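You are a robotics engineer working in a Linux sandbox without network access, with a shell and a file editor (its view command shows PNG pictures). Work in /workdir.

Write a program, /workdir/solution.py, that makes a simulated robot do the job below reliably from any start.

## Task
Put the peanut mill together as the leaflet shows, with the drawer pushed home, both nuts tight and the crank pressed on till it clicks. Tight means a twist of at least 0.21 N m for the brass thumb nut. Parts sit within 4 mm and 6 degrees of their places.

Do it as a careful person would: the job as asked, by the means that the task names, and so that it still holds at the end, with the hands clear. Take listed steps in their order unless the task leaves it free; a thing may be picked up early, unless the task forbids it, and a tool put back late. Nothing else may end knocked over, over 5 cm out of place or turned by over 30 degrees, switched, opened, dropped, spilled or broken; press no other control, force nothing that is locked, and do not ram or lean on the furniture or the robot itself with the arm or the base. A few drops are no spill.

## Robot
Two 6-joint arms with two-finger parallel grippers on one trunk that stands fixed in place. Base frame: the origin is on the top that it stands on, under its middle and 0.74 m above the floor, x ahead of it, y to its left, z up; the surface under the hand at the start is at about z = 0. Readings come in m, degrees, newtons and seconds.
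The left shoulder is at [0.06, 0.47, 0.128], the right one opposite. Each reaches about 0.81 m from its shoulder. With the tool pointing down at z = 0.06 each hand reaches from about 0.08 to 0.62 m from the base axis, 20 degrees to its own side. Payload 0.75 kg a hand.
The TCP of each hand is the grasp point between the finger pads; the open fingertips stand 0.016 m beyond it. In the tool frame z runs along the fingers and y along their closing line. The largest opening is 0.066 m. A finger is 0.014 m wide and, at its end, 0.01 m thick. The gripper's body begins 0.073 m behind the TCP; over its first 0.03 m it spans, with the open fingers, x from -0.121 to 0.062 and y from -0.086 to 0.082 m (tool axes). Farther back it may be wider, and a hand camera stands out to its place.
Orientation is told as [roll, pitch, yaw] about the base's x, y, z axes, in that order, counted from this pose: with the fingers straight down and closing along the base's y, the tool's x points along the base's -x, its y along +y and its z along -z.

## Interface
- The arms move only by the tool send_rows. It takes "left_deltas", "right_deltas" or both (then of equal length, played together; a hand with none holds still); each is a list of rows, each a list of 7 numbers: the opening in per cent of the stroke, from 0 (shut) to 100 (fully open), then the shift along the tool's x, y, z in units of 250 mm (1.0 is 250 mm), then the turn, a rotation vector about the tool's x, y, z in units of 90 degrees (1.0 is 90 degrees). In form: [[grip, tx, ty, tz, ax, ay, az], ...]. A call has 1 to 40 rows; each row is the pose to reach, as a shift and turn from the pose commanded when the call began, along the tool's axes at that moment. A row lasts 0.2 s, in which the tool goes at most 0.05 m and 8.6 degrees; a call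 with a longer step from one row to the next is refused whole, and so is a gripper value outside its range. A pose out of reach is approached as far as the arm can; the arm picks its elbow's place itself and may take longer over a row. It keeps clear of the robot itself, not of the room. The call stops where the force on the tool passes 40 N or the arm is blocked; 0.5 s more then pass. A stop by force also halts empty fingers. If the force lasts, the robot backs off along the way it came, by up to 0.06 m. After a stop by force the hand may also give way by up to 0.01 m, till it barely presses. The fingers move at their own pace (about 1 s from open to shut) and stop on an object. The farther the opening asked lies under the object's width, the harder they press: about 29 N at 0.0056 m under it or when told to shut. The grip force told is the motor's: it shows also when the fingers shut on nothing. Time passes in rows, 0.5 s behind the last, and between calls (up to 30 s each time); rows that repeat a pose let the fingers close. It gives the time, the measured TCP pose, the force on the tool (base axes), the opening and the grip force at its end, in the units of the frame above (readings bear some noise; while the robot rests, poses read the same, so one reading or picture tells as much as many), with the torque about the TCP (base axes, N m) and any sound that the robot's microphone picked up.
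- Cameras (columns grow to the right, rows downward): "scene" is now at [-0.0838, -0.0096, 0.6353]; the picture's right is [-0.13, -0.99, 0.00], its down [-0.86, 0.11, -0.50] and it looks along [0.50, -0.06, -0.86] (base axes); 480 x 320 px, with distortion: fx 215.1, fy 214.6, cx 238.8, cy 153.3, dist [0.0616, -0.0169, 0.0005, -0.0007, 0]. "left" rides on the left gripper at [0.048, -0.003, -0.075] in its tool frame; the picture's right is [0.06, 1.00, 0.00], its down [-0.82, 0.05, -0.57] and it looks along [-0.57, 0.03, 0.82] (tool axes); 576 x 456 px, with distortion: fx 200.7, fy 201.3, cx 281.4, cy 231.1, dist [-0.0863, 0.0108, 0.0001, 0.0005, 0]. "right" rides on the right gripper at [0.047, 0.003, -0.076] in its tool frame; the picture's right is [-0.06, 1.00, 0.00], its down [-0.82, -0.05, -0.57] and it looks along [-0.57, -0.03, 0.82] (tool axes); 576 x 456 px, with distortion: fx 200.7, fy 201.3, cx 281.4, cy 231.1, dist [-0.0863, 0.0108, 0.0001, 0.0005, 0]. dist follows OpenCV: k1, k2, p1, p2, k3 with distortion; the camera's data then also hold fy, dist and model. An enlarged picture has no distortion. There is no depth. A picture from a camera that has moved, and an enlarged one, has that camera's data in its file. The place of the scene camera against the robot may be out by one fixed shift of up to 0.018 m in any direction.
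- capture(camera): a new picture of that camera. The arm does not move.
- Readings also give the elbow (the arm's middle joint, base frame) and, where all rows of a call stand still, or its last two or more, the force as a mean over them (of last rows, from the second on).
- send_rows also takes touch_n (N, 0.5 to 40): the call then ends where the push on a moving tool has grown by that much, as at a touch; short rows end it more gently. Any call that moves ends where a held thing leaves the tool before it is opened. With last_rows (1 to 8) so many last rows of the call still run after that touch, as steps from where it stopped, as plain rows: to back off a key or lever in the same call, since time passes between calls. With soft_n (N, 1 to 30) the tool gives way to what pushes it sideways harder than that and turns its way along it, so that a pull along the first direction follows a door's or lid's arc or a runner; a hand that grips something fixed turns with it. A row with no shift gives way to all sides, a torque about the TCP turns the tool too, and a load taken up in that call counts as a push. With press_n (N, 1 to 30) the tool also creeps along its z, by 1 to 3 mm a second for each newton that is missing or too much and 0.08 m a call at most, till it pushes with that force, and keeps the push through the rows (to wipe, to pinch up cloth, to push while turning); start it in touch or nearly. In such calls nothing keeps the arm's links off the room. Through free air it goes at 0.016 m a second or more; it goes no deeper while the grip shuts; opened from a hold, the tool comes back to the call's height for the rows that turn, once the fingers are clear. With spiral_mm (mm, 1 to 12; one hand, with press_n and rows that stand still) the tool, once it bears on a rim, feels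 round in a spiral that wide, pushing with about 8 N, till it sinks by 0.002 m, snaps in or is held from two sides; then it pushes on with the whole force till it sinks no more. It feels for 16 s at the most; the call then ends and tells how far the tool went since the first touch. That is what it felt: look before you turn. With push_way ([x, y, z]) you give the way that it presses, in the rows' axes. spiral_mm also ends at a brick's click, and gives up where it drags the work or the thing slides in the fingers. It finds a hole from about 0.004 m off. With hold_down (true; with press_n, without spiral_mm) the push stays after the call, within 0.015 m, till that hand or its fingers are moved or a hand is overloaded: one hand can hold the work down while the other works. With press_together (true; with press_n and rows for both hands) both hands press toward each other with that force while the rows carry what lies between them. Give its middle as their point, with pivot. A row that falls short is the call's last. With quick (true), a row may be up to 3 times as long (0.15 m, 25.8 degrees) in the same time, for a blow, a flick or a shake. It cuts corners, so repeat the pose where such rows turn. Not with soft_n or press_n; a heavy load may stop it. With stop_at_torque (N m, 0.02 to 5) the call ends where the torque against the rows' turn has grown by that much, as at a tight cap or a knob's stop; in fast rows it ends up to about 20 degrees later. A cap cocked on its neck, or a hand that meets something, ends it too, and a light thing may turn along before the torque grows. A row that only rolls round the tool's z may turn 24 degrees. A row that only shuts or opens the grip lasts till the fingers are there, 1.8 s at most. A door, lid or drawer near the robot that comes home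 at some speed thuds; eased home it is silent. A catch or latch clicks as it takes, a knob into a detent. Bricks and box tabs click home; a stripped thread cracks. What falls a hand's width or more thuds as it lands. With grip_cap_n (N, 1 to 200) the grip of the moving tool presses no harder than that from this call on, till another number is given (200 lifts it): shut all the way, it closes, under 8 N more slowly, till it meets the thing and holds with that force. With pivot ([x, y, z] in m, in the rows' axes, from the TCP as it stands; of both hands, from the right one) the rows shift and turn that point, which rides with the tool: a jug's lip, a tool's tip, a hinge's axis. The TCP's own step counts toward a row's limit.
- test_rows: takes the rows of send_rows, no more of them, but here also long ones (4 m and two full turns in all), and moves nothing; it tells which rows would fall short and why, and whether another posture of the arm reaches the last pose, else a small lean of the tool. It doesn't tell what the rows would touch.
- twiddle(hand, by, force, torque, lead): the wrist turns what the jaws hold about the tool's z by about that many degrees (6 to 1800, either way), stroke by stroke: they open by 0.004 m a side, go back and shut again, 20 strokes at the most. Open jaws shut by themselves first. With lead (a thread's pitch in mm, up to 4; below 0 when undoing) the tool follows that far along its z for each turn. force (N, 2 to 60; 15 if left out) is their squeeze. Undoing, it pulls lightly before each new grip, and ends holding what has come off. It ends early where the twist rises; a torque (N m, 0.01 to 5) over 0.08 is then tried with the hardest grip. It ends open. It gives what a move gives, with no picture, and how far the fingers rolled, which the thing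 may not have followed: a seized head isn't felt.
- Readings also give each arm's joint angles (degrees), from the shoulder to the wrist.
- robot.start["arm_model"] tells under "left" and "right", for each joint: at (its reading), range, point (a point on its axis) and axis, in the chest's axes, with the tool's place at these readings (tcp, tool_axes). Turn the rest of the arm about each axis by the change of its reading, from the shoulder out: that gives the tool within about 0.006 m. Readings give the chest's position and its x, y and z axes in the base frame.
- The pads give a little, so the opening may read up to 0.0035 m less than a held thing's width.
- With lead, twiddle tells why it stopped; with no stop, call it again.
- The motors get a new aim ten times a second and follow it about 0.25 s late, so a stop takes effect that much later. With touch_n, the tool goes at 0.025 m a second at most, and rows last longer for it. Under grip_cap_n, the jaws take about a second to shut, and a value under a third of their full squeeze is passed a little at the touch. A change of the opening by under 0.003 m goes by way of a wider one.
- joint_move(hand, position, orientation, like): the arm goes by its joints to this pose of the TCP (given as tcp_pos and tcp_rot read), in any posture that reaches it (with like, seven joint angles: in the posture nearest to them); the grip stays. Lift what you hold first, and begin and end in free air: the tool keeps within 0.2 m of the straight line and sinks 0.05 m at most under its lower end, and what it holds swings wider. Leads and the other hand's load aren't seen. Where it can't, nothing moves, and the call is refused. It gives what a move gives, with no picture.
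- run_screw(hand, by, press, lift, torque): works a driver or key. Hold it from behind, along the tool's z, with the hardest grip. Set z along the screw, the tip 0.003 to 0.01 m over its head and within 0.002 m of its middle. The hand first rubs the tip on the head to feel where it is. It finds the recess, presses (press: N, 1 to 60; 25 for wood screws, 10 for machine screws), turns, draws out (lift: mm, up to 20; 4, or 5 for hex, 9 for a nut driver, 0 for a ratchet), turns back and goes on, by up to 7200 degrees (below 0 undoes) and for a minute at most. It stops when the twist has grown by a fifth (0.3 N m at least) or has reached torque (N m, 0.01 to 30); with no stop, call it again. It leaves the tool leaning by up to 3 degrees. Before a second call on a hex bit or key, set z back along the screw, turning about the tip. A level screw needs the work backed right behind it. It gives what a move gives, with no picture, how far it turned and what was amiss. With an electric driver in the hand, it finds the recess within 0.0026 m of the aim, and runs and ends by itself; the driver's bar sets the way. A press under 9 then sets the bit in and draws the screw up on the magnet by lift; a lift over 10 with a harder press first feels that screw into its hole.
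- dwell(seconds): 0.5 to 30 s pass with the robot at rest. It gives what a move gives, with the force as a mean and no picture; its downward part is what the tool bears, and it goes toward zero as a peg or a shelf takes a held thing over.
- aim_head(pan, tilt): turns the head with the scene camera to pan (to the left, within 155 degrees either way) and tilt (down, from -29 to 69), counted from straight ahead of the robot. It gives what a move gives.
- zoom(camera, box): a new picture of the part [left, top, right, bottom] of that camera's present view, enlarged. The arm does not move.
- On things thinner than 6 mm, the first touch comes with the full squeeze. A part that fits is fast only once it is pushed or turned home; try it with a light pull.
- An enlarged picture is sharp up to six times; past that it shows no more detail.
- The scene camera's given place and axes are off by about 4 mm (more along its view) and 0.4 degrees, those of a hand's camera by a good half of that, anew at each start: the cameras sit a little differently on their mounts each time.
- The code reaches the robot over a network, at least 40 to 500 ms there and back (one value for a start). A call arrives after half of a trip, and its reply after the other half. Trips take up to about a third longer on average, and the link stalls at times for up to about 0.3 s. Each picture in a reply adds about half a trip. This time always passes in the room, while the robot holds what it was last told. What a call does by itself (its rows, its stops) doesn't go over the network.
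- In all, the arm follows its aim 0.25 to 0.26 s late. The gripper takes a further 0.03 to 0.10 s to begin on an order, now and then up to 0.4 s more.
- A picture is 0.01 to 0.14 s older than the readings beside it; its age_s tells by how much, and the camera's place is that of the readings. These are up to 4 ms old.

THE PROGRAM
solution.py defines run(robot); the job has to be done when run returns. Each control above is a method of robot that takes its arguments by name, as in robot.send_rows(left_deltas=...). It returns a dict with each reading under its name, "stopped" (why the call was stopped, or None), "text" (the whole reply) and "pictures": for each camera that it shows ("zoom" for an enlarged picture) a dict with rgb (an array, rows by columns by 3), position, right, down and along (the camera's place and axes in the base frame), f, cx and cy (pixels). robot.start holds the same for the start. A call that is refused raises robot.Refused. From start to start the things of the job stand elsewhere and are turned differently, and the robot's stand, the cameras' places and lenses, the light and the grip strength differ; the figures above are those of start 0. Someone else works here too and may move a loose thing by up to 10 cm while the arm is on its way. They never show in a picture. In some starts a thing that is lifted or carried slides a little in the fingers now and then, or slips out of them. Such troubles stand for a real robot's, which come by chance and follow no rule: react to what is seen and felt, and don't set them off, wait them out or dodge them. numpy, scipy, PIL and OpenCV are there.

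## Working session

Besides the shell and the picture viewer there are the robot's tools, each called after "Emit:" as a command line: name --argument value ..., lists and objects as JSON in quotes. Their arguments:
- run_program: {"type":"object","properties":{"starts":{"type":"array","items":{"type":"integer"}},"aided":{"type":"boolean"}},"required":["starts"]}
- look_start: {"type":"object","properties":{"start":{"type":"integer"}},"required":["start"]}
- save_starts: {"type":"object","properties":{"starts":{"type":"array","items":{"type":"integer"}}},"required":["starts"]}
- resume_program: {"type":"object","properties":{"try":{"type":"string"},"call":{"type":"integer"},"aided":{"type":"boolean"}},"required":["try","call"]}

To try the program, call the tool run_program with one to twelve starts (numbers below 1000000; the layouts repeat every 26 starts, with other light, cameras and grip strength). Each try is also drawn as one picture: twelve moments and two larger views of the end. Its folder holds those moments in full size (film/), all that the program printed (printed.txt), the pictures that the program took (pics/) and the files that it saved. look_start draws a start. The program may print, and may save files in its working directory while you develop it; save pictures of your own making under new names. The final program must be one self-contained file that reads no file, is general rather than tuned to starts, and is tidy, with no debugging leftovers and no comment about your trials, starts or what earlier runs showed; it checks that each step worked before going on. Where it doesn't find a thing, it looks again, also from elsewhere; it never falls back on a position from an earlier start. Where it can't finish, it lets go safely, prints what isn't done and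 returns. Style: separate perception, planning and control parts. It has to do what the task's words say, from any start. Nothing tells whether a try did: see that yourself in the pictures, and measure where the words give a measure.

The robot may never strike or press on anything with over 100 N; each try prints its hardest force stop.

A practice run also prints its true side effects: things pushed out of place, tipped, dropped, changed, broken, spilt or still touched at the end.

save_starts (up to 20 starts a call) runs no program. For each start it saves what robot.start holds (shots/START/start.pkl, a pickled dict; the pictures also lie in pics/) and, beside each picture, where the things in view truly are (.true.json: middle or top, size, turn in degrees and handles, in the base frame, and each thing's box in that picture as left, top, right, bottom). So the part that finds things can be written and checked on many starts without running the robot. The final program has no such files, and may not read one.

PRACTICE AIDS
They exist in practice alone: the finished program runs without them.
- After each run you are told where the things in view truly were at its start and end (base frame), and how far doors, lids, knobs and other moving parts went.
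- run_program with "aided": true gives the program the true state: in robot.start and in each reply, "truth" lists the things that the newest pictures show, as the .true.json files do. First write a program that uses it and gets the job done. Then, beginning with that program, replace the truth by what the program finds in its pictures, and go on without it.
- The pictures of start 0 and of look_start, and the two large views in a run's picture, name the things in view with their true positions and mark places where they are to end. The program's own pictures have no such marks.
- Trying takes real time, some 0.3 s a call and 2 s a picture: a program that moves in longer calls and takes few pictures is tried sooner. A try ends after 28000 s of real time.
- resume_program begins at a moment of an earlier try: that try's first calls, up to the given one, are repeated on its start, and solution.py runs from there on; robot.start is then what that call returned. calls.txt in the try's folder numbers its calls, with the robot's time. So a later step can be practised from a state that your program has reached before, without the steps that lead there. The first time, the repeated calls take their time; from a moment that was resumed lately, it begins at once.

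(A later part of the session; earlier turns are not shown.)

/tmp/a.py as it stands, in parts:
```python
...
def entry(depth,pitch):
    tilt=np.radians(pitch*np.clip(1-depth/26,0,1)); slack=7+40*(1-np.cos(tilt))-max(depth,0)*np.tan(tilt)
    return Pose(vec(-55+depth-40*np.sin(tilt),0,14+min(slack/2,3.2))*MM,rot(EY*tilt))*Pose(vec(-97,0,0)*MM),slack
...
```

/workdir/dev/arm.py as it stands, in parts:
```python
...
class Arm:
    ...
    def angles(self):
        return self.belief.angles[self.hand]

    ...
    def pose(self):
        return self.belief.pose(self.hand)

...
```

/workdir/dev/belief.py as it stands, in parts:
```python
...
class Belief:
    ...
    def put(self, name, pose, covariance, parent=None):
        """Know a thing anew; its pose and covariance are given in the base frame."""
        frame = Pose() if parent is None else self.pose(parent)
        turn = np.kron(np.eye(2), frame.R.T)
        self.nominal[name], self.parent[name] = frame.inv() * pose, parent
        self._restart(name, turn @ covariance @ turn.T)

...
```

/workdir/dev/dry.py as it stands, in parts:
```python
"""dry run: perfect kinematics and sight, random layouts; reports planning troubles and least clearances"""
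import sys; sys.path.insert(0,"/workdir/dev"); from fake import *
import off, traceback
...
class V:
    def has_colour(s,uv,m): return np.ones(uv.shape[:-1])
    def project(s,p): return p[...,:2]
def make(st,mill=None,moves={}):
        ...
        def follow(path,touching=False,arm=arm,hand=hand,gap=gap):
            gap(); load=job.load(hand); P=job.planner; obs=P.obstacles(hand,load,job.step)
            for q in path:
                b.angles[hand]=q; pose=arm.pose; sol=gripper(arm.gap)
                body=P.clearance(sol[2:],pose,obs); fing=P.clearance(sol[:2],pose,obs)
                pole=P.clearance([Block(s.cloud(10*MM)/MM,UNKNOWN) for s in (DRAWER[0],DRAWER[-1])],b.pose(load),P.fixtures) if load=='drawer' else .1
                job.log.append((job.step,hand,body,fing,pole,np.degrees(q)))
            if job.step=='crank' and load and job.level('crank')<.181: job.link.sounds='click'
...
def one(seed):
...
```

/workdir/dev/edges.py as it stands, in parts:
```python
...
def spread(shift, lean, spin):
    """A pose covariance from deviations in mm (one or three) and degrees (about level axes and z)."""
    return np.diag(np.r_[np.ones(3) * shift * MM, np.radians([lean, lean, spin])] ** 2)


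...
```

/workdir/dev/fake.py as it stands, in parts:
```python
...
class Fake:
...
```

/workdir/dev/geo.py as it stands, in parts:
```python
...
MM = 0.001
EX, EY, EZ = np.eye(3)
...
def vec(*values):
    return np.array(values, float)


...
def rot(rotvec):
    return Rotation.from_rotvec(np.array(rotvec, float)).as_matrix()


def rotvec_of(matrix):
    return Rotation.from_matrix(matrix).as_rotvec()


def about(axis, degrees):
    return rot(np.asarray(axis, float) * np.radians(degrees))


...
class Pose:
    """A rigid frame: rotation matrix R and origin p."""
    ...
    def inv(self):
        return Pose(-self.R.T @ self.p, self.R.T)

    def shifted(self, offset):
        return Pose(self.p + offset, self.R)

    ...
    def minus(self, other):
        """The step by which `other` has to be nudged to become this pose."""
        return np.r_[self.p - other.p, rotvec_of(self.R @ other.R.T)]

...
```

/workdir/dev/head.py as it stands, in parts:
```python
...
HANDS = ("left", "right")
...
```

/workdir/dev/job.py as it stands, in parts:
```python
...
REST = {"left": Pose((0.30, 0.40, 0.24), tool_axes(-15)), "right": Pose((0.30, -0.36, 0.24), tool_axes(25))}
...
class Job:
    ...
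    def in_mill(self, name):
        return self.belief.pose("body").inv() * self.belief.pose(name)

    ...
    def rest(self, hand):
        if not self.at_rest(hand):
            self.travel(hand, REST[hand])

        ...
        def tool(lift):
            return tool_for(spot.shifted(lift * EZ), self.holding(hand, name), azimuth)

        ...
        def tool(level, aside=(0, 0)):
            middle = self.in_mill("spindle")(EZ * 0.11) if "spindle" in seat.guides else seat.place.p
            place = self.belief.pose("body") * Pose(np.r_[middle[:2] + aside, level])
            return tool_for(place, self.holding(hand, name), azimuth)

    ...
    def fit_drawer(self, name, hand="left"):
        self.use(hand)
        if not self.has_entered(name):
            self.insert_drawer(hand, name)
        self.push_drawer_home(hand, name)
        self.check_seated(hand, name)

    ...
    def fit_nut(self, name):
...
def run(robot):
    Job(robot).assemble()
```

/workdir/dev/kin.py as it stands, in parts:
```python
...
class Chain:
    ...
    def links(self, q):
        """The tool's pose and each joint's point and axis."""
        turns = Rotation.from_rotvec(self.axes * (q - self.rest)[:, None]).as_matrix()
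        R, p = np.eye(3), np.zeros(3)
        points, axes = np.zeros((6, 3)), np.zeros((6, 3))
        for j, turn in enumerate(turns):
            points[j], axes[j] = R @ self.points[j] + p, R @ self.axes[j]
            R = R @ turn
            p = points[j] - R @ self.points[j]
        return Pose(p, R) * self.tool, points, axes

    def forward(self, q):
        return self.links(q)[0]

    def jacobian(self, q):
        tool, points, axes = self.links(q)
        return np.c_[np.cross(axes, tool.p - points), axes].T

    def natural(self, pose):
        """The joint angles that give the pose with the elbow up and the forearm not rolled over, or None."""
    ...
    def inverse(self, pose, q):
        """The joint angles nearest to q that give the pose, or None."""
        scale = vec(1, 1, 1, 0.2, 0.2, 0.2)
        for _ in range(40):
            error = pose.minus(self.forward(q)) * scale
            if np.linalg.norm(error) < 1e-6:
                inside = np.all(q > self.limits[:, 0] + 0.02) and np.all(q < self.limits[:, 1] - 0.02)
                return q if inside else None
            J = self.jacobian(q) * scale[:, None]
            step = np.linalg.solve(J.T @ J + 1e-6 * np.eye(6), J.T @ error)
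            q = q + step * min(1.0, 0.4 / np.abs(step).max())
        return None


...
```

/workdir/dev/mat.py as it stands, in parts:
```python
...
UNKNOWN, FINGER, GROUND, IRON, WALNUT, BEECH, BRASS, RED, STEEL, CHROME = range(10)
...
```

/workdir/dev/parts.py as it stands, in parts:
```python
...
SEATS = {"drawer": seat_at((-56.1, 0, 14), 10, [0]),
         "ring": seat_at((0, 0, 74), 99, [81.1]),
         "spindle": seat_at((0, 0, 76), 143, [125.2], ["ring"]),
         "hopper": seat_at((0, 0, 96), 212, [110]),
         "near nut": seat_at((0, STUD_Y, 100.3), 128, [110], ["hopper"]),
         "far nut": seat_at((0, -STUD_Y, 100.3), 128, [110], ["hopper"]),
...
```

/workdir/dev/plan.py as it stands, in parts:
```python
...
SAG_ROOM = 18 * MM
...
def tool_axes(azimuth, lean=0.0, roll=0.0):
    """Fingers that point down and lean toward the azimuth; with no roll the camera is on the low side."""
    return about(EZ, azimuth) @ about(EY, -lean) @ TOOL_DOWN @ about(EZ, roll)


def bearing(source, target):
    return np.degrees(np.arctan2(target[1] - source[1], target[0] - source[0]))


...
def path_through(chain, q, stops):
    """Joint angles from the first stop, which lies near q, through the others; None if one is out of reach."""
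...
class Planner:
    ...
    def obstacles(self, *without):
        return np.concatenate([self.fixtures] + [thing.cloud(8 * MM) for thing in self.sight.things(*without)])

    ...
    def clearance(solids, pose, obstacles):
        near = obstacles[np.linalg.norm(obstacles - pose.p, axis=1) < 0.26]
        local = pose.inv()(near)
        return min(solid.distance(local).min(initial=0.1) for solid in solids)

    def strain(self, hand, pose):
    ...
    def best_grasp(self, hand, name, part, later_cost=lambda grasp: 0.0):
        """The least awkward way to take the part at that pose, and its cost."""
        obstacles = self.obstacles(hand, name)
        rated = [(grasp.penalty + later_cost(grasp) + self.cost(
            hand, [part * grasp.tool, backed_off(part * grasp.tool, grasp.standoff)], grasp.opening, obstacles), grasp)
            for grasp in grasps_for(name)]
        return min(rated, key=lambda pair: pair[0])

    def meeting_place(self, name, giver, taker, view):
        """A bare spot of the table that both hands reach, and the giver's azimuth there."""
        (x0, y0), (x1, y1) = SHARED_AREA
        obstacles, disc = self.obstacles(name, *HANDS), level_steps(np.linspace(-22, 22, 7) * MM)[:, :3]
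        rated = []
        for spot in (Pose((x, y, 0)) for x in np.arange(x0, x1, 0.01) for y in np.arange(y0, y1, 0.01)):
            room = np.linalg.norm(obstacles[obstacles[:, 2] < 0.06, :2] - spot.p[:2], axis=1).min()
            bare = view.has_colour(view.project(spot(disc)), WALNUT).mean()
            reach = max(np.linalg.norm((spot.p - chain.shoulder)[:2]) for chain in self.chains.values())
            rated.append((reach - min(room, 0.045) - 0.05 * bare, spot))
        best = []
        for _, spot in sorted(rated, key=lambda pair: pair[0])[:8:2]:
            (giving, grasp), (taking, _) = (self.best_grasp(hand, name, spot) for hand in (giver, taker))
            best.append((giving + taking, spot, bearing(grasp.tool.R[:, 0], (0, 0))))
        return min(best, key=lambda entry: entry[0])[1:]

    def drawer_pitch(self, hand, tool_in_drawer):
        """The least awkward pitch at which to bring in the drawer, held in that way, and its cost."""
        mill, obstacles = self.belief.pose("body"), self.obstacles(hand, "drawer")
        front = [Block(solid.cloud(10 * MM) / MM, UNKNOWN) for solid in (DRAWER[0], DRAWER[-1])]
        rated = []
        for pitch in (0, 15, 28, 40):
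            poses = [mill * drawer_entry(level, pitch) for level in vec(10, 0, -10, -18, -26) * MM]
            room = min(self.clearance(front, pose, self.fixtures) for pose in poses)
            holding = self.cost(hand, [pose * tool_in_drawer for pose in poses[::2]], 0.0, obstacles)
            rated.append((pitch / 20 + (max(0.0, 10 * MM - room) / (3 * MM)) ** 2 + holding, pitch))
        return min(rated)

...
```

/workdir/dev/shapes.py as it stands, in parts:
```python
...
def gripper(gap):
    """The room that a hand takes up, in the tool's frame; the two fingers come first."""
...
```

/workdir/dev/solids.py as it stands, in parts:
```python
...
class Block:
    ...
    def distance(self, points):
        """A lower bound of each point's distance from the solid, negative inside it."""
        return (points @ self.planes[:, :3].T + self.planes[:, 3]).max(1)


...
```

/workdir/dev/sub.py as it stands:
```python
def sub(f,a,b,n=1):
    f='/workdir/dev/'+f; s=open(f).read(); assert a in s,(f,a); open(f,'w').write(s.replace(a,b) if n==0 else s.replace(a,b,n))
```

```bash
cd /workdir && cat > /tmp/p2.py <<'E'
import sys; sys.path.insert(0,"/workdir/dev"); from dry import *
job=make(9); job.step='drawer'
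try: job.fit_drawer('drawer')
except Trouble: traceback.print_exc()
print(p6(job.belief.pose('left')), p6(job.in_mill('drawer')))
job=make(12)
for n in ('drawer','ring','spindle','hopper','near nut'): job.belief.put(n,job.belief.pose('body')*SEATS[n].place,spread(1,1,1),'body')
job.step='far nut'; job.fit_nut('far nut')
for k,l in enumerate(job.log):
    if l[2]<.010 or l[3]<.004:
        T=job.arms[l[1]].chain.forward(np.radians(l[5])); print(k,len(job.log),l[1],(np.array(l[2:4])*1000).round(),p6(T), (job.belief.pose('body').inv()(T.p)*1000).round())
E
time python3 /tmp/p2.py 2>&1 | tail -50
```

```text
Traceback (most recent call last):
  File "/tmp/p2.py", line 3, in <module>
    try: job.fit_drawer('drawer')
         ~~~~~~~~~~~~~~^^^^^^^^^^
  File "job", line 253, in fit_drawer
  File "job", line 131, in use
  File "job", line 44, in calibrate
  File "job", line 117, in travel
  File "plan", line 148, in route
off.Trouble: there is no free way for the left hand
[287.6  34.7 276.6] [  -0.6 -179.4   -1.8] [-106.2  245.7    4. ] [ 0.  0. 22.]
150 385 left [10.  5.] [90.  0. 26.] [166.3 -68.9   0. ] [-127.  -83.   25.]
151 385 left [9. 5.] [90.   0.  24.9] [166.3 -68.9   0. ] [-127.  -83.   24.]
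152 385 left [7. 4.] [90.   0.  23.1] [166.3 -68.9   0. ] [-127.  -83.   23.]
153 385 left [6. 4.] [90.  0. 22.] [166.3 -68.9   0. ] [-127.  -83.   21.]
154 385 left [5. 3.] [90.   0.  21.1] [166.3 -68.9   0. ] [-127.  -83.   21.]
155 385 left [4. 3.] [90.   0.  19.8] [166.3 -68.9   0. ] [-127.  -83.   19.]
156 385 left [4. 3.] [90.  0. 19.] [166.3 -68.9   0. ] [-127.  -83.   18.]
157 385 left [4. 2.] [90.   0.  18.1] [166.3 -68.9   0. ] [-127.  -83.   18.]
158 385 left [4. 2.] [90.   0.  16.8] [-166.3   68.9   -0. ] [-127.  -83.   16.]
159 385 left [4. 1.] [90.  0. 16.] [166.3 -68.9   0. ] [-127.  -83.   15.]
160 385 left [ 4. -0.] [90.   0.  19.9] [-166.3   68.9    0. ] [-127.  -83.   19.]
161 385 left [10.  2.] [90.   0.  26.2] [-166.3   68.9    0. ] [-127.  -83.   26.]
253 385 right [10.  5.] [90. -0. 43.] [ -68.9 -166.3   -0. ] [-127.  -83.   42.]
254 385 right [10.  5.] [90.  -0.  40.7] [ -68.9 -166.3   -0. ] [-127.  -83.   40.]
255 385 right [10.  4.] [90.  -0.  36.9] [ -68.9 -166.3   -0. ] [-127.  -83.   36.]
256 385 right [10.  2.] [90.  -0.  32.1] [ -68.9 -166.3   -0. ] [-127.  -83.   32.]
257 385 right [10.  0.] [90.  -0.  26.9] [ 68.9 166.3  -0. ] [-127.  -83.   26.]
258 385 right [10. -1.] [90.  -0.  22.1] [ 68.9 166.3  -0. ] [-127.  -83.   22.]
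259 385 right [10. -2.] [90.  -0.  18.3] [ 68.9 166.3  -0. ] [-127.  -83.   18.]
260 385 right [10. -3.] [90.  0. 16.] [ 68.9 166.3  -0. ] [-127.  -83.   15.]
261 385 right [10.  2.] [90.  -0.  19.2] [ 68.9 166.3  -0. ] [-127.  -83.   19.]
262 385 right [10.  3.] [90.  -0.  24.5] [ 68.9 166.3  -0. ] [-127.  -83.   24.]
263 385 right [10.  5.] [90. -0. 31.] [ 68.9 166.3  -0. ] [-127.  -83.   30.]
264 385 right [10.  7.] [90.  -0.  37.5] [ 68.9 166.3  -0. ] [-127.  -83.   37.]
265 385 right [10.  8.] [90.  -0.  42.8] [ 68.9 166.3  -0. ] [-127.  -83.   42.]
266 385 right [10.  8.] [90.  0. 46.] [ 68.9 166.3  -0. ] [-127.  -83.   45.]
real	0m35.933s
user	0m40.593s
sys	0m2.422s
```

```bash
cd /workdir && for d in runs/029_*/; do echo -n "$d "; grep -a -A14 -m1 "put_down" $d/log.txt | grep -a "move . T" | head -1 | cut -c1-110; done; cat > /tmp/p2.py <<'E'
import sys; sys.path.insert(0,"/workdir/dev"); from dry import *
for st in (12,5,10):
  job=make(st)
  for n in ('drawer','ring','spindle','hopper','near nut'): job.belief.put(n,job.belief.pose('body')*SEATS[n].place,spread(1,1,1),'body')
  for h in HANDS: job.belief.angles[h]=job.arms[h].chain.natural(REST[h])
  t=time.time()
  for x in (.085,.095,.105):
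    print(st,x,[ '%.0f/%.0f'%tuple(job.planner.best_grasp(h,'far nut',Pose((x,y,0)))[0] for h in HANDS) for y in (-.06,-.04,-.02,0,.02,.04,.06)])
  print(time.time()-t)
job=make(9); job.rest('right')
ch=job.arms['left'].chain; mill=job.belief.pose('body'); az=bearing(ch.shoulder,mill.p); goal=Pose(mill.p+about(EZ,az)@vec(-.06,0,.19),tool_axes(az,5))
q=job.belief.angles['left']; print(np.degrees(q),np.degrees(ch.natural(goal)))
obs=job.planner.obstacles('left'); st=ch.forward(q)
for h in (0,.25,.28,.3,.33):
    stops=[Pose(np.r_[p.p[:2],max(p.p[2],h)],p.R) for p in (st,goal.shifted(SAG_ROOM*EZ))]
    a=path_through(ch,q,stops); print(h, a and np.round([1000*job.planner.clearance(gripper(.066),ch.forward(x),obs) for x in a]))
E
time python3 /tmp/p2.py 2>&1 | tail -50
```

```text
runs/029_start10/ [179 601s]   move l T  12.6 to [100.  -1.  26.] err [0.2 0.  0.7] [ 0.2  0.  -0.1] F [0. 6. 0.] gap 27.3 [-122
runs/029_start11/ [172 591s]   move l T  11.7 to [109.   0.  26.] err [ 0.8 -0.3  1.2] [0.2 0.2 0.3] F [0. 1. 1.] gap 26.7 [-129
runs/029_start2/ [171 639s]   move l T   9.4 to [99.  1. 27.] err [ 0.4 -0.5 -0.2] [ 0.1  0.1 -0. ] F [ 2. -2.  0.] gap 26.7 [-
runs/029_start26/ [182 641s]   move l T  10.7 to [110.   0.  25.] err [ 1.5 -0.8  0.1] [-0.1 -0.1 -0. ] F [-0. -1.  2.] gap 26.5
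runs/029_start27/ [180 610s]   move l T  11.3 to [119.  -0.  27.] err [-0.2  0.2  1.1] [ 0.1 -0.3  0. ] F [-0. -0.  0.] gap 26.4
runs/029_start29/ [173 615s]   move l T  12.7 to [109.  -1.  27.] err [ 1.3  0.3 -0.5] [ 0.4  0.  -0. ] F [1. 0. 2.] gap 26.3 [-
runs/029_start30/ [172 571s]   move l T  11.3 to [100.  10.  28.] err [ 0.   0.4 -0.1] [-0.1  0.   0. ] F [ 1. -1.  0.] gap 26.3
runs/029_start32/ runs/029_start5/ runs/029_start7/ [171 604s]   move l T  13.0 to [110.   0.  26.] err [ 2.6 -0.6 -0.1] [ 0.1 -0.1 -0.1] F [-1. -0.  1.] gap 27.0
runs/029_start8/ [167 606s]   move l T  12.6 to [100.   1.  26.] err [ 0.2 -0.4  0.3] [ 0.1 -0.1 -0.1] F [ 1. -0.  1.] gap 26.5
runs/029_start9/ [185 597s]   move l T  11.8 to [100.   0.  26.] err [ 1.1 -1.4  0.4] [-0.2 -0.1 -0.2] F [ 1. -1.  1.] gap 26.8
12 0.085 ['1/1', '3/3', '5/5', '6/6', '5/5', '4/4', '1/1']
12 0.095 ['0/0', '1/1', '3/3', '3/3', '3/3', '2/2', '0/0']
12 0.105 ['0/0', '0/0', '2/2', '4/4', '2/2', '3/3', '1/1']
26.584322929382324
5 0.085 ['1/1', '3/3', '5/5', '6/6', '5/5', '5/5', '1/1']
5 0.095 ['0/0', '1/1', '3/3', '3/3', '2/2', '3/3', '1/1']
5 0.105 ['0/0', '0/0', '2/2', '4/4', '6/6', '6/6', '6/6']
26.815229892730713
10 0.085 ['1/1', '3/3', '5/5', '6/6', '5/5', '3/3', '1/1']
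10 0.095 ['0/0', '1/1', '1/1', '2/2', '1/1', '1/1', '0/0']
10 0.105 ['0/0', '0/0', '1/1', '2/2', '2/2', '0/0', '0/0']
38.42944359779358
[ 62.4  43.   12.6   0.  125.7  62. ] [66.4   4.75 91.48 -0.   78.81 -0.04]
0 None
0.25 None
0.28 None
0.3 None
0.33 None
real	1m32.916s
user	1m22.750s
sys	0m9.248s
```

```bash
cd /workdir && ./lg 029_start9 0 12 170 | grep -av " see "; python3 - <<'E'
import sys; sys.path.insert(0,"/workdir/dev"); from dry import *
for st in range(13):
    j=Job(Fake(st)); print(st,[ ((j.belief.pose(h).p*1000).round(),np.degrees(j.belief.angles[h]).round()) for h in HANDS])
print(np.degrees(j.arms['left'].chain.limits).T)
E
```

```text
[0 0s] --- survey ['drawer']
[2 0s] === checkpoint 2 fit_drawer ['drawer'] offsets [0 0 0 0 0 0] [0 0 0 0 0 0]
[3 33s] move r 151.9 to [300 -360 258] err [-0.1 0.3 1.5] [0.8 0 -0.1] F [3 3 2] gap 65.9
[4 34s] move r 19.5 to [300 -360 240] err [-0.5 -0.1 -1.3] [-0.4 -0.3 0.3] F [4 0 2] gap 65.9
[4 34s] === checkpoint 4 calibrate ['left'] offsets [0 0 0 0 0 0] [0 0 0 0 0 0]
[5 38s] move l 109.8 to [230 101 208] err [-0.4 2.1 0.6] [-0.1 -0.2 0] F [2 -6 2] gap 66.0
[6 40s] move l 18.7 to [230 101 190] err [-0.1 -1 -0.8] [0 -0.1 -0.1] F [1 0 3] gap 66.0
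[7 40s] --- grip ['left', 'drawer']
[8 48s] move l 268.5 to [210 351 110] err [1.2 -0.8 1.4] [-0.7 0 0.1] F [1 -3 1] gap 30.0
[9 49s] move l 19.4 to [210 351 92] err [0.4 -1.1 -0.4] [-0.2 0 0.1] F [2 1 2] gap 30.0
[11 53s] move l 18.4 to [211 351 73] err [-0.3 -0.7 -0.5] [0 -0.1 0.3] F [0 -1 3] gap 30.0
0 [(array([396., 470., 272.]), array([ 0., -3., 85., -0., 99.,  0.])), (array([ 299., -189.,  279.]), array([ 50.,   4.,  76.,  -0., 102.,  49.]))]
1 [(array([286.,  43., 278.]), array([ 62.,  35.,  27.,   0., 119.,  62.])), (array([ 298., -190.,  280.]), array([ 50.,   3.,  76.,   0., 102.,  49.]))]
2 [(array([397., 469., 273.]), array([ 0., -3., 85., -0., 99., -0.])), (array([ 335., -336.,  280.]), array([ 26.,  -9.,  90.,   0., 100.,  26.]))]
3 [(array([396., 469., 274.]), array([ 0., -3., 85., -0., 99.,  0.])), (array([ 309., -283.,  280.]), array([ 37.,  -8.,  89.,   0., 100.,  37.]))]
4 [(array([283.,  57., 278.]), array([ 62.,  29.,  39.,   0., 114.,  61.])), (array([ 333., -252.,  280.]), array([ 39.,  -0.,  81.,   0., 101.,  38.]))]
5 [(array([285.,  45., 278.]), array([ 62.,  34.,  29.,   0., 118.,  62.])), (array([ 329., -258.,  280.]), array([ 38.,  -2.,  82.,   0., 101.,  38.]))]
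6 [(array([279.,  72., 278.]), array([ 61.,  24.,  46.,   0., 111.,  61.])), (array([ 303., -183.,  313.]), array([ 50.,   7.,  65.,   0., 110.,  49.]))]
7 [(array([285.,  43., 277.]), array([ 62.,  35.,  27.,   0., 119.,  62.])), (array([ 309., -282.,  280.]), array([ 37.,  -8.,  89.,   0., 100.,  37.]))]
8 [(array([280.,  70., 278.]), array([ 61.,  24.,  46.,  -0., 111.,  61.])), (array([ 295., -196.,  279.]), array([ 49.,   2.,  78.,   0., 101.,  49.]))]
9 [(array([288.,  35., 277.]), array([ 62.,  43.,  13.,   0., 126.,  62.])), (array([ 285., -210.,  280.]), array([ 49.,  -2.,  82.,  -0., 101.,  49.]))]
10 [(array([396., 468., 274.]), array([ 0., -3., 85., -0., 99., -0.])), (array([ 330., -257.,  280.]), array([ 38.,  -2.,  82.,   0., 101.,  38.]))]
11 [(array([285.,  47., 278.]), array([ 62.,  33.,  31.,   0., 117.,  62.])), (array([ 315., -276.,  280.]), array([ 37.,  -6.,  87.,   0., 100.,  37.]))]
12 [(array([285.,  50., 277.]), array([ 62.,  32.,  34.,   0., 116.,  61.])), (array([ 288., -205.,  280.]), array([ 49.,  -0.,  81.,   0., 101.,  49.]))]
[[-175. -104.    2. -175. -105. -175.]
 [ 175.   70.  178.  175.  126.  175.]]
```

```bash
cd /workdir/dev && cat > /tmp/e1.py <<'E'
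import sys; sys.path.insert(0,'/workdir/dev')
from sub import sub
sub('kin.py','''        scale = vec(1, 1, 1, 0.2, 0.2, 0.2)
''','''        scale = vec(1, 1, 1, 0.2, 0.2, 0.2)
        low, high = np.minimum(self.limits[:, 0] + 0.02, q - 0.005), np.maximum(self.limits[:, 1] - 0.02, q + 0.005)
''')
sub('kin.py','''                inside = np.all(q > self.limits[:, 0] + 0.02) and np.all(q < self.limits[:, 1] - 0.02)
                return q if inside else None
''','''                return q if np.all((q > low) & (q < high)) else None
''')
s=open('plan.py').read()
a=s.index('        rated = []\n        for spot in (Pose((x, y, 0))'); b=s.index('    def drawer_pitch')
s=s[:a]+'''        spots = []
        for spot in (Pose((x, y, 0)) for x in np.arange(x0, x1, 0.01) for y in np.arange(y0, y1, 0.015)):
            room = np.linalg.norm(obstacles[obstacles[:, 2] < 0.06, :2] - spot.p[:2], axis=1).min()
            bare = view.has_colour(view.project(spot(disc)), WALNUT).mean()
            spots.append((max(0.0, 55 * MM - room) / (5 * MM) + 30 * (1 - bare) + abs(spot.p[1]) / (25 * MM), spot))
        rated = []
        for drawback, spot in sorted(spots, key=lambda pair: pair[0])[:5]:
            (giving, grasp), (taking, _) = (self.best_grasp(hand, name, spot) for hand in (giver, taker))
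            rated.append((drawback + giving + taking, spot, bearing(grasp.tool.R[:, 0], (0, 0))))
        return min(rated, key=lambda entry: entry[0])[1:]

'''+s[b:]
open('plan.py','w').write(s)
sub('plan.py','''        near = obstacles[np.linalg.norm(obstacles - pose.p, axis=1) < 0.26]
        local = pose.inv()(near)
        return min(solid.distance(local).min(initial=0.1) for solid in solids)
''','''        """How far the solids at that pose stay from the points, up to 30 mm."""
        local, room = pose.inv()(obstacles).T.copy(), 30 * MM
        for solid in solids:
            low, high = solid.corners.min(0)[:, None] - room, solid.corners.max(0)[:, None] + room
            room = solid.distance(local[:, np.all((local > low) & (local < high), 0)].T).min(initial=room)
        return room
''')
sub('dry.py','for q in path:','for q in path[::-3][::-1]:')
E
python3 /tmp/e1.py; cd /workdir; cat > /tmp/p2.py <<'E'
import sys; sys.path.insert(0,"/workdir/dev"); from dry import *
import cProfile,pstats
cProfile.run('print(one(9))','/tmp/prof'); pstats.Stats('/tmp/prof').sort_stats('cumtime').print_stats(18)
E
OMP_NUM_THREADS=1 OPENBLAS_NUM_THREADS=1 python3 /tmp/p2.py | cut -c1-150
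```

```text
9 st9 [244.  49.] -13 ok ['drawer body 26 fing -3 pole 23', 'ring body 24 fing 2 pole 100']
Mon Dec 21 14:36:21 2026    /tmp/prof

         12614299 function calls (12599547 primitive calls) in 58.170 seconds

   Ordered by: cumulative time
   List reduced from 441 to 18 due to restriction <18>

   ncalls  tottime  percall  cumtime  percall filename:lineno(function)
        1    0.000    0.000   58.170   58.170 {built-in method builtins.exec}
        1    0.000    0.000   58.170   58.170 <string>:1(<module>)
        1    0.000    0.000   58.170   58.170 /workdir/dev/dry.py:48(one)
        1    0.000    0.000   58.120   58.120 job:416(assemble)
        8    0.000    0.000   57.428    7.179 /workdir/dev/dry.py:38(attempt)
     5098    1.883    0.000   33.237    0.007 kin:46(inverse)
       31    0.017    0.001   29.648    0.956 plan:89(best_grasp)
        4    0.000    0.000   28.421    7.105 job:299(stack)
      763    0.055    0.000   26.931    0.035 plan:80(cost)
     1755    0.140    0.000   24.597    0.014 kin:37(natural)
     1636    0.061    0.000   23.979    0.015 plan:71(strain)
        2    0.000    0.000   21.206   10.603 job:313(fit_nut)
       26    0.008    0.000   20.053    0.771 job:115(travel)
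        7    0.000    0.000   19.975    2.854 job:211(bring)
28675/14948    0.046    0.000   19.494    0.001 {built-in method builtins.min}
        6    0.000    0.000   18.321    3.054 job:182(able_hand)
       12    0.002    0.000   18.321    1.527 job:186(<lambda>)
       26    0.028    0.001   16.436    0.632 plan:131(route)
```

```bash
cd /workdir/dev && cat > /tmp/e1.py <<'E'
import sys; sys.path.insert(0,'/workdir/dev')
from sub import sub
sub('geo.py','''    return Rotation.from_rotvec(np.array(rotvec, float)).as_matrix()
''','''    return cv2.Rodrigues(np.array(rotvec, float))[0]
''')
sub('geo.py','''def rotvec_of(matrix):
    return Rotation.from_matrix(matrix).as_rotvec()
''','''def rotvec_of(R):
    sine, cosine = vec(R[2, 1] - R[1, 2], R[0, 2] - R[2, 0], R[1, 0] - R[0, 1]) / 2, (np.trace(R) - 1) / 2
    if cosine < -0.9:
        return Rotation.from_matrix(R).as_rotvec()
    size = np.linalg.norm(sine) + 1e-15
    return sine * np.arctan2(size, cosine) / size
''')
sub('kin.py','''        turns = Rotation.from_rotvec(self.axes * (q - self.rest)[:, None]).as_matrix()
''','')
sub('kin.py','for j, turn in enumerate(turns):','for j, angle in enumerate(q - self.rest):')
sub('kin.py','R = R @ turn\n','R = R @ rot(angle * self.axes[j])\n')
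sub('kin.py','''    def jacobian(self, q):
        tool, points, axes = self.links(q)
        return np.c_[np.cross(axes, tool.p - points), axes].T

''','')
sub('kin.py','''            error = pose.minus(self.forward(q)) * scale
''','''            tool, points, axes = self.links(q)
            error = pose.minus(tool) * scale
''')
sub('kin.py','J = self.jacobian(q) * scale[:, None]','J = (np.hstack([np.cross(axes, tool.p - points), axes]) * scale).T')
sub('geo.py','return np.r_[self.p - other.p, rotvec_of(self.R @ other.R.T)]','return np.concatenate([self.p - other.p, rotvec_of(self.R @ other.R.T)])')
E
python3 /tmp/e1.py; grep -n "jacobian" *.py | cut -c1-120; cd /workdir; OMP_NUM_THREADS=1 OPENBLAS_NUM_THREADS=1 python3 /tmp/p2.py | cut -c1-150
```

```text
bundle.py:21:            J[:,nf+6*gi:nf+6*gi+6]=o.jacobian(pose)
cal_fing.py:37:                J[:,9+3*gi:12+3*gi]=pose_jacobian(v,pose(o.local),n,pose.p)[:,:3]/1000
calib.py:24:                J[:,nf+6*gi:nf+6*gi+6]=pose_jacobian(v,pose(o.local),n,pose.p)
edges.py:146:    def jacobian(self, pose):
edges.py:173:        J, weights = outline.jacobian(pose), outline.weight * certainty(value)
edges.py:227:    merit, J = np.pad(merit[some], ((0, 0), (8, 8))), outline.jacobian(pose)[some]
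edges.py:243:    J = outline.jacobian(start)
9 st9 [244.  49.] -13 ok ['drawer body 20 fing -3 pole 23', 'ring body 24 fing 2 pole 100']
Mon Dec 21 14:37:08 2026    /tmp/prof

         10232633 function calls (10217881 primitive calls) in 25.889 seconds

   Ordered by: cumulative time
   List reduced from 448 to 18 due to restriction <18>

   ncalls  tottime  percall  cumtime  percall filename:lineno(function)
        1    0.000    0.000   25.890   25.890 {built-in method builtins.exec}
        1    0.000    0.000   25.889   25.889 <string>:1(<module>)
        1    0.000    0.000   25.889   25.889 /workdir/dev/dry.py:48(one)
        1    0.000    0.000   25.866   25.866 job:416(assemble)
        8    0.000    0.000   25.451    3.181 /workdir/dev/dry.py:38(attempt)
       31    0.010    0.000   11.818    0.381 plan:89(best_grasp)
        4    0.000    0.000   11.791    2.948 job:299(stack)
     5101    1.073    0.000   11.556    0.002 kin:41(inverse)
      763    0.029    0.000   10.617    0.014 plan:80(cost)
        2    0.000    0.000    9.558    4.779 job:313(fit_nut)
       26    0.006    0.000    9.505    0.366 job:115(travel)
        7    0.000    0.000    9.014    1.288 job:211(bring)
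     1755    0.074    0.000    8.603    0.005 kin:32(natural)
     1636    0.032    0.000    8.382    0.005 plan:71(strain)
       26    0.013    0.001    7.486    0.288 plan:131(route)
28683/14956    0.025    0.000    7.114    0.000 {built-in method builtins.min}
        2    0.000    0.000    6.962    3.481 job:189(hand_over)
    38291    3.628    0.000    6.827    0.000 kin:19(links)
```

```bash
cd /workdir; time OMP_NUM_THREADS=1 OPENBLAS_NUM_THREADS=1 python3 dev/dry.py 13 53 | sed "s/, 'ring body [0-9]* fing [0-9] pole 100'//; s/ pole 100//g"
```

```text
Still running in the background as job /tmp/bash_jobs.1000/a24d2bfbf0c2 (pid 7864).
```

```bash
sleep 60; cat /tmp/bash_jobs.1000/a24d2bfbf0c2/stdout /tmp/bash_jobs.1000/a24d2bfbf0c2/stderr; ps aux | grep dry | head
```

```text
agent     7995  0.0  0.0   4320  2632 ?        S    14:48   0:00 grep dry
```

```bash
cd /workdir; grep -a -l "left the\|slid\|has left" runs/02[0-9]_*/log.txt; for d in runs/02[0-9]_*/; do grep -a -B3 -A0 "   send_rows.*\(left the\|slid\|leaves\|no longer\)" $d/log.txt | cut -c1-260 | sed "s|^|$(basename $d) |"; done | grep -av " see " | head -40; ./lg 029_start10 260 272 200 | grep -av "body OK"
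```

```text
runs/026_start3/log.txt
runs/029_start10/log.txt
runs/029_start32/log.txt
026_start3 [51 158s]   move r    26.2 to [  51. -172.   32.] err [0.4 1.2 1.8] [0.3 0.2 0.1] F [-1. -0.  2.] gap 66.0
026_start3 [52 159s]   move r     2.2 to [  51. -172.   32.] err [ 1.  -0.2  0.2] [-0.1 -0.2 -0.2] F [1. 0. 1.] gap 66.0
026_start3 [53 161s]   grip r 0 gap 55.6 force 27.4
026_start3 [54 163s]     send_rows {} stopped in row 7 (right hand): the held thing left the tool; the commanded pose is now the measured one 
026_start3 --
026_start3 [238 802s]   move r     2.0 to [ 147. -201.   34.] err [ 0.6  1.  -0.5] [ 0.3  0.1 -0.3] F [ 0.  3. -1.] gap 56.4
026_start3 [239 803s]   grip r 0 gap 29.1 force 27.9
026_start3 [240 805s]   move r    30.0 to [ 147. -201.   63.] err [-0.8  1.  -1.2] [ 0.1 -0.1  0. ] F [ 0. -0. -5.] gap 29.1 [ -66.6 -235.8   33.1] [0.  0.  5.4]
026_start3 [241 812s]     send_rows {} stopped in row 9 (right hand): the held thing left the tool; the commanded pose is now the measured one 
026_start3 --
026_start3 [264 861s]   move r    27.0 to [ 214. -250.   35.] err [-0.5  0.6  0.3] [ 0.  -0.  -0.3] F [-0.  2.  2.] gap 55.6
026_start3 [265 862s]   grip r 0 gap 29.0 force 28.0
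026_start3 [266 864s]   move r    30.0 to [ 214. -250.   65.] err [ 1.8 -1.7  0.9] [-0.1  0.1 -0.4] F [ 2.  0. -4.] gap 16.8 [   7.1 -280.4   35.1] [-0.1  0.3  5. ]
026_start3 [267 868s]     send_rows {} stopped in row 1 (right hand): the held thing left the tool; the commanded pose is now the measured one 
029_start10 [260 902s]   move r    27.1 to [  48. -244.   26.] err [ 0.3  0.1 -0.3] [ 0.2 -0.1 -0.1] F [-0.  1.  2.] gap 49.5
029_start10 [261 904s]   grip r 0 gap 25.5 force 31.8
029_start10 [262 906s]   move r    30.0 to [  49. -244.   56.] err [ 0.2 -0.5 -1. ] [-0.1 -0.  -0. ] F [-2.  1. -4.] gap 25.5 [-107.3 -338.1   33.8] [-0.7  0.  12.8]
029_start10 [263 911s]     send_rows {} stopped in row 9 (right hand): the held thing left the tool; the commanded pose is now the measured one 
029_start32 [23 87s]   move l     1.6 to [247. 345.  43.] err [-0.2 -0.5 -0.5] [-0.2  0.1  0.1] F [ 3. -2. -0.] gap 30.0
029_start32 [24 88s]   grip l 0 gap 3.4 force 25.6
029_start32 [25 90s]   move l    30.0 to [246. 345.  72.] err [-1.3 -1.9  0.2] [-0.2  0.3 -0.5] F [-0. -0. -3.] gap 0.1 [-55.2 244.8  33.7] [-0.3  0.3 12.9]
029_start32 [26 93s]     send_rows {} stopped in row 1 (left hand): the held thing left the tool; the commanded pose is now the measured one 
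[260 902s] move r 27.1 to [48 -244 26] err [0.3 0.1 -0.3] [0.2 -0.1 -0.1] F [0 1 2] gap 49.5
[261 904s] grip r 0 gap 25.5 force 31.8
[262 906s] move r 30.0 to [49 -244 56] err [0.2 -0.5 -1] [-0.1 0 -0] F [-2 1 -4] gap 25.5 [-107.3 -338.1 33.8] [-0.7 0 12.8]
[263 911s] send_rows {} stopped in row 9 (right hand): the held thing left the tool; the commanded pose is now the measured one 
[263 911s] move r 405.0 to [241 53 252] err [-190.2 -294.5 -105.9] [-0.4 -0.1 12.2] F [0 3 1] gap 0.2 [-106.1 -334.6 124.8] [-0.3 -0.2 12.2]
[263 911s] !!! trouble in press_crank : the right arm was stopped: stopped in row 9 (right hand): the held thing left the tool; the commanded pose is now the measured one
[263 911s] !!! trouble in fit_crank : the right arm was stopped: stopped in row 9 (right hand): the held thing left the tool; the commanded pose is now the measured one
[263 911s] === checkpoint 263 recover ['crank'] offsets [0.2 0.1 -0.1 0.4 -0.3 0.6] [0.3 -0.2 0.1 -1.5 0.6 -2]
[264 911s] truth {'name': 'mill crank', 'centre': [0.051, -0.275, 0.031], 'yaw': -102.0, 'tilt': 0, 'foot_top_z': [0.004, 0.058]}
[265 913s] grip r 12 gap 12.0 force 0.0
[266 915s] move r 30.0 to [50 -253 174] err [-4.1 0 -0.5] [-0.5 0.4 -1] F [0 0 -3] gap 12.0
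[267 920s] move r 288.4 to [300 -360 258] err [0.7 1.2 -3] [0.6 1.2 0.4] F [-4 0 -3] gap 12.0
[268 922s] move r 15.0 to [300 -360 240] err [1.4 -1.4 0.1] [0.1 -0.3 -0] F [4 1 3] gap 12.0
[268 922s] --- survey ['crank']
[270 922s] see scene crank OK 0.90/168 moved [-0.3 0.2 0.1] [0 0 0.3] in mill [-100.5 -334.3 4.8] [-0.1 0.2 3.4]
[270 922s] === checkpoint 270 fit_crank ['crank'] offsets [0.2 0.1 -0.1 0.4 -0.3 0.6] [0.3 -0.2 0.1 -1.5 0.6 -2]
[270 922s] --- press_crank ['right', 'crank']
[270 922s] --- grip ['right', 'crank']
[271 934s] move r 309.9 to [53 -258 87] err [-0.8 1.5 3.5] [0.9 -0.4 0.6] F [2 0 2] gap 50.2
[272 935s] move r 21.6 to [53 -258 69] err [-0.2 1 -0.1] [0.1 -0.3 0.2] F [-1 0 2] gap 50.2
```

```bash
cat /tmp/bash_jobs.1000/a24d2bfbf0c2/stdout | sed "s/Not fitted.*crank//"; cd /workdir; ./lg 026_start3 53 56 200;  ./lg 026_start3 240 243 200; ./lg 026_start3 266 269 200;  ./lg 029_start32 25 28 200
```

```text
13 st130 [253.  69.] -8 ok ['drawer body 30 fing -3 pole 30']
14 st10 [228.  63.] 12 ok ['drawer body 22 fing -3 pole 9']
15 st132 [251.  42.] -15 ok ['drawer body 13 fing -3 pole 9']
16 st78 [232.  27.] -5 ok ['drawer body 18 fing -3 pole 12']
17 st106 [218.  54.] -4 ok ['drawer body 9 fing -3 pole 7', 'far nut body 4 fing 1']
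18 st130 [246.  38.] -13 ok ['drawer body 24 fing -3 pole 21']
19 st81 [256.  38.] -14 ok ['drawer body 13 fing -3 pole 17']
20 st130 [233.  29.] 1 ok ['drawer body 22 fing -3 pole 8']
21 st35 [240.  63.] -13 ok ['drawer body 30 fing -3 pole 30']
22 st108 [220.  27.] 5 ok ['drawer body 6 fing -3 pole 12']
23 st2 [242.  29.] -12 ok ['drawer body 13 fing -3 pole 9']
24 st53 [230.  55.] 0 ok ['drawer body 23 fing -3 pole 11']
25 st62 [210.  35.] -4 ok ['drawer body 11 fing -3 pole 4', 'far nut body 4 fing 1']
26 st114 [222.  26.] 7 ok ['drawer body 6 fing -3 pole 13']
27 st0 [226.  29.] -6 ok ['drawer body 22 fing -3 pole 9', 'far nut body 10 fing -0']
28 st87 [254.  66.] -15 ok ['drawer body 30 fing -3 pole 30']
29 st133 [235.  52.] -8 ok ['drawer body 17 fing -3 pole 12']
30 st7 [231.  27.] 3 ok ['drawer body 22 fing -3 pole 7']
31 st79 [213.  61.] -1 ok ['drawer body 19 fing -3 pole 9']
32 st116 [239.  44.] -6 ok ['drawer body 13 fing -3 pole 15']
33 st116 [238.  75.] -8 ok ['drawer body 13 fing -3 pole 15']
34 st4 [254.  36.] 5 ok ['drawer body 13 fing -3 pole 14']
35 st7 [233.  76.] 14 ok ['drawer body 20 fing -3 pole 13']
36 st53 [230.  74.] -3 Stopped, because there is no free way for the left hand.  ['drawer body 20 fing -3 pole 17']
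37 st11 [243.  26.] 6 ok ['drawer body 19 fing -3 pole 11']
38 st31 [222.  64.] 4 ok ['drawer body 12 fing -3 pole 11']
39 st136 [237.  30.] -6 ok ['drawer body 23 fing -3 pole 13']
40 st79 [245.  77.] -14 Stopped, because there is no free way for the left hand.  ['drawer body 30 fing -3 pole 30']
41 st87 [248.  29.] 10 ok ['drawer body 13 fing -3 pole 8']
42 st6 [232.  72.] 6 ok ['drawer body 17 fing -3 pole 11']
43 st62 [212.  23.] 11 ok ['drawer body 6 fing -5 pole 6']
44 st87 [223.  46.] 15 Stopped, because there is no free way for the left hand.  ['drawer body 12 fing -3 pole 8']
45 st132 [236.  66.] 10 ok ['drawer body 21 fing -3 pole 9']
46 st62 [214.  38.] 4 ok ['drawer body 6 fing -5 pole 10']
47 st7 [248.  49.] -13 ok ['drawer body 29 fing -3 pole 27']
48 st9 [240.  52.] 6 ok ['drawer body 22 fing -3 pole 15']
49 st3 [240.  45.] 4 ok ['drawer body 20 fing -3 pole 14']
50 st109 [252.  54.] 15 ok ['drawer body 16 fing -3 pole 15']
51 st54 [225.  37.] -9 ok ['drawer body 12 fing -3 pole 9', 'far nut body 10 fing 1']
52 st135 [239.  52.] -16 ok ['drawer body 20 fing -3 pole 27']
[53 161s] grip r 0 gap 55.6 force 27.4
[54 163s] send_rows {} stopped in row 7 (right hand): the held thing left the tool; the commanded pose is now the measured one 
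[54 163s] move r 30.0 to [52 -172 62] err [-2 1.2 2.2] [0.2 0 -0.1] F [-1 2 0] gap 0.0 [-167.9 -214.7 36.6] [0.1 0.2 5.3]
[54 163s] !!! trouble in pick : the right arm was stopped: stopped in row 7 (right hand): the held thing left the tool; the commanded pose is now the measured one
[54 163s] !!! trouble in stack : the right arm was stopped: stopped in row 7 (right hand): the held thing left the tool; the commanded pose is now the measured one
[54 163s] === checkpoint 54 recover ['ring'] offsets [0.6 0.4 0 -1.7 -1.5 0.4] [0 0 -0.2 -1.3 0.8 -0.2]
[55 163s] truth {'name': 'peanut mill body', 'centre': [0.226, 0.03, 0.063], 'yaw': -95.0, 'tilt': 0, 'foot_top_z': [0.0, 0.125]}
[55 163s] truth {'name': 'mill drawer', 'centre': [0.213, 0.031, 0.037], 'yaw': -94.0, 'tilt': 0, 'foot_top_z': [0.014, 0.059]}
[55 163s] truth {'name': 'grinding ring', 'centre': [0.05, -0.17, 0.015], 'yaw': -90.0, 'tilt': 0, 'foot_top_z': [0.004, 0.026]}
[55 163s] truth {'name': 'grinding spindle', 'centre': [0.15, -0.32, 0.063], 'yaw': -90.0, 'tilt': 0, 'foot_top_z': [0.004, 0.122]}
[55 163s] truth {'name': 'mill hopper', 'centre': [0.25, -0.23, 0.032], 'yaw': -90.0, 'tilt': 0, 'foot_top_z': [0.004, 0.059]}
[55 163s] truth {'name': 'hopper cover', 'centre': [0.15, -0.2, 0.017], 'yaw': -90.0, 'tilt': 0, 'foot_top_z': [0.004, 0.03]}
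[55 163s] truth {'name': 'brass thumb nut', 'centre': [0.012, 0.324, 0.013], 'yaw': -90.0, 'tilt': 0, 'foot_top_z': [0.004, 0.022]}
[55 163s] truth {'name': 'brass thumb nut', 'centre': [0.012, 0.26, 0.013], 'yaw': -90.0, 'tilt': 0, 'foot_top_z': [0.004, 0.022]}
[55 163s] truth {'name': 'mill crank', 'centre': [0.06, -0.287, 0.031], 'yaw': -90.0, 'tilt': 0, 'foot_top_z': [0.004, 0.058]}
[55 163s] truth {'name': 'mill parts tray', 'centre': [0.15, -0.24, 0.017], 'yaw': -90.0, 'tilt': 0, 'foot_top_z': [0.0, 0.034]}
[55 163s] truth {'name': 'peanut mill leaflet', 'centre': [0.506, 0.03, 0.133], 'yaw': -85.0, 'tilt': 0, 'foot_top_z': [0.0, 0.265]}
[56 165s] grip r 10 gap 9.9 force 0.1
[240 805s] move r 30.0 to [147 -201 63] err [-0.8 1 -1.2] [0.1 -0.1 0] F [0 0 -5] gap 29.1 [-66.6 -235.8 33.1] [0 0 5.4]
[241 812s] send_rows {} stopped in row 9 (right hand): the held thing left the tool; the commanded pose is now the measured one 
[241 812s] move r 312.4 to [235 25 260] err [-92.1 -223.8 -92.1] [0.5 1 -69.7] F [-2 1 1] gap 0.1 [-70.3 -234 138.3] [0.7 0.6 6.2]
[241 812s] !!! trouble in stack : the right arm was stopped: stopped in row 9 (right hand): the held thing left the tool; the commanded pose is now the measured one
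[241 812s] === checkpoint 241 recover ['cover'] offsets [0.8 0.2 0.3 -1.6 -1.5 0.6] [0.1 0.2 -0.4 -1.3 1 -0.2]
[242 812s] truth {'name': 'peanut mill body', 'centre': [0.226, 0.03, 0.063], 'yaw': -95.0, 'tilt': 0, 'foot_top_z': [0.0, 0.125]}
[242 812s] truth {'name': 'mill drawer', 'centre': [0.213, 0.031, 0.037], 'yaw': -94.0, 'tilt': 0, 'foot_top_z': [0.014, 0.059]}
[242 812s] truth {'name': 'grinding ring', 'centre': [0.236, 0.03, 0.085], 'yaw': -19.0, 'tilt': 0, 'foot_top_z': [0.074, 0.096]}
[242 812s] truth {'name': 'grinding spindle', 'centre': [0.236, 0.029, 0.135], 'yaw': -170.0, 'tilt': 0, 'foot_top_z': [0.076, 0.194]}
[242 812s] truth {'name': 'mill hopper', 'centre': [0.236, 0.03, 0.124], 'yaw': -95.0, 'tilt': 0, 'foot_top_z': [0.096, 0.151]}
[242 812s] truth {'name': 'hopper cover', 'centre': [0.148, -0.198, 0.017], 'yaw': -91.0, 'tilt': 0, 'foot_top_z': [0.004, 0.03]}
[242 812s] truth {'name': 'brass thumb nut', 'centre': [0.229, -0.052, 0.11], 'yaw': 112.0, 'tilt': 0, 'foot_top_z': [0.101, 0.119]}
[242 812s] truth {'name': 'brass thumb nut', 'centre': [0.243, 0.111, 0.11], 'yaw': -171.0, 'tilt': 0, 'foot_top_z': [0.101, 0.119]}
[242 812s] truth {'name': 'mill crank', 'centre': [0.06, -0.287, 0.031], 'yaw': -90.0, 'tilt': 0, 'foot_top_z': [0.004, 0.058]}
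[242 812s] truth {'name': 'mill parts tray', 'centre': [0.15, -0.24, 0.017], 'yaw': -90.0, 'tilt': 0, 'foot_top_z': [0.0, 0.034]}
[242 812s] truth {'name': 'peanut mill leaflet', 'centre': [0.506, 0.03, 0.133], 'yaw': -85.0, 'tilt': 0, 'foot_top_z': [0.0, 0.265]}
[243 813s] grip r 10 gap 10.1 force 0.1
[266 864s] move r 30.0 to [214 -250 65] err [1.8 -1.7 0.9] [-0.1 0.1 -0.4] F [2 0 -4] gap 16.8 [7.1 -280.4 35.1] [-0.1 0.3 5]
[267 868s] send_rows {} stopped in row 1 (right hand): the held thing left the tool; the commanded pose is now the measured one 
[267 868s] move r 338.9 to [235 25 261] err [-19 -276.4 -193.1] [0.1 0.2 -71.2] F [0 -1 1] gap 0.0 [7.7 -280.3 37.2] [0 0.2 4.8]
[267 868s] !!! trouble in stack : the right arm was stopped: stopped in row 1 (right hand): the held thing left the tool; the commanded pose is now the measured one
[267 868s] === checkpoint 267 recover ['cover'] offsets [0.8 0.2 0.3 -1.6 -1.5 0.6] [0.1 0.2 -0.4 -1.3 0.9 -0.2]
[268 868s] truth {'name': 'peanut mill body', 'centre': [0.226, 0.03, 0.063], 'yaw': -95.0, 'tilt': 0, 'foot_top_z': [0.0, 0.125]}
[268 868s] truth {'name': 'mill drawer', 'centre': [0.213, 0.031, 0.037], 'yaw': -94.0, 'tilt': 0, 'foot_top_z': [0.014, 0.059]}
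[268 868s] truth {'name': 'grinding ring', 'centre': [0.236, 0.03, 0.085], 'yaw': -19.0, 'tilt': 0, 'foot_top_z': [0.074, 0.096]}
[268 868s] truth {'name': 'grinding spindle', 'centre': [0.236, 0.029, 0.135], 'yaw': -170.0, 'tilt': 0, 'foot_top_z': [0.076, 0.194]}
[268 868s] truth {'name': 'mill hopper', 'centre': [0.236, 0.03, 0.124], 'yaw': -95.0, 'tilt': 0, 'foot_top_z': [0.096, 0.151]}
[268 868s] truth {'name': 'hopper cover', 'centre': [0.218, -0.249, 0.017], 'yaw': -101.0, 'tilt': 0, 'foot_top_z': [0.004, 0.03]}
[268 868s] truth {'name': 'brass thumb nut', 'centre': [0.229, -0.052, 0.11], 'yaw': 112.0, 'tilt': 0, 'foot_top_z': [0.101, 0.119]}
[268 868s] truth {'name': 'brass thumb nut', 'centre': [0.243, 0.111, 0.11], 'yaw': -171.0, 'tilt': 0, 'foot_top_z': [0.101, 0.119]}
[268 868s] truth {'name': 'mill crank', 'centre': [0.06, -0.287, 0.031], 'yaw': -90.0, 'tilt': 0, 'foot_top_z': [0.004, 0.058]}
[268 868s] truth {'name': 'mill parts tray', 'centre': [0.15, -0.24, 0.017], 'yaw': -90.0, 'tilt': 0, 'foot_top_z': [0.0, 0.034]}
[269 869s] grip r 10 gap 10.2 force 0.0
[25 90s] move l 30.0 to [246 345 72] err [-1.3 -1.9 0.2] [-0.2 0.3 -0.5] F [0 0 -3] gap 0.1 [-55.2 244.8 33.7] [-0.3 0.3 12.9]
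[26 93s] send_rows {} stopped in row 1 (left hand): the held thing left the tool; the commanded pose is now the measured one 
[26 93s] move l 287.3 to [108 113 178] err [136.4 229.3 -103.3] [-0.4 0.1 12.9] F [0 0 2] gap 0.1 [-54.6 243.8 35.5] [-0.5 0.1 12.9]
[26 93s] !!! trouble in fit_drawer : the left arm was stopped: stopped in row 1 (left hand): the held thing left the tool; the commanded pose is now the measured one
[26 93s] === checkpoint 26 recover ['drawer'] offsets [-0.9 0.3 -0.3 2.5 1.3 1.7] [0 0 0 0 0 0]
[27 93s] truth {'name': 'mill drawer', 'centre': [0.257, 0.313, 0.027], 'yaw': -83.0, 'tilt': 0, 'foot_top_z': [0.004, 0.049]}
[27 93s] truth {'name': 'drawer tray', 'centre': [0.23, 0.31, 0.007], 'yaw': -86.0, 'tilt': 0, 'foot_top_z': [0.0, 0.014]}
[28 95s] grip l 12 gap 12.0 force 0.0
```

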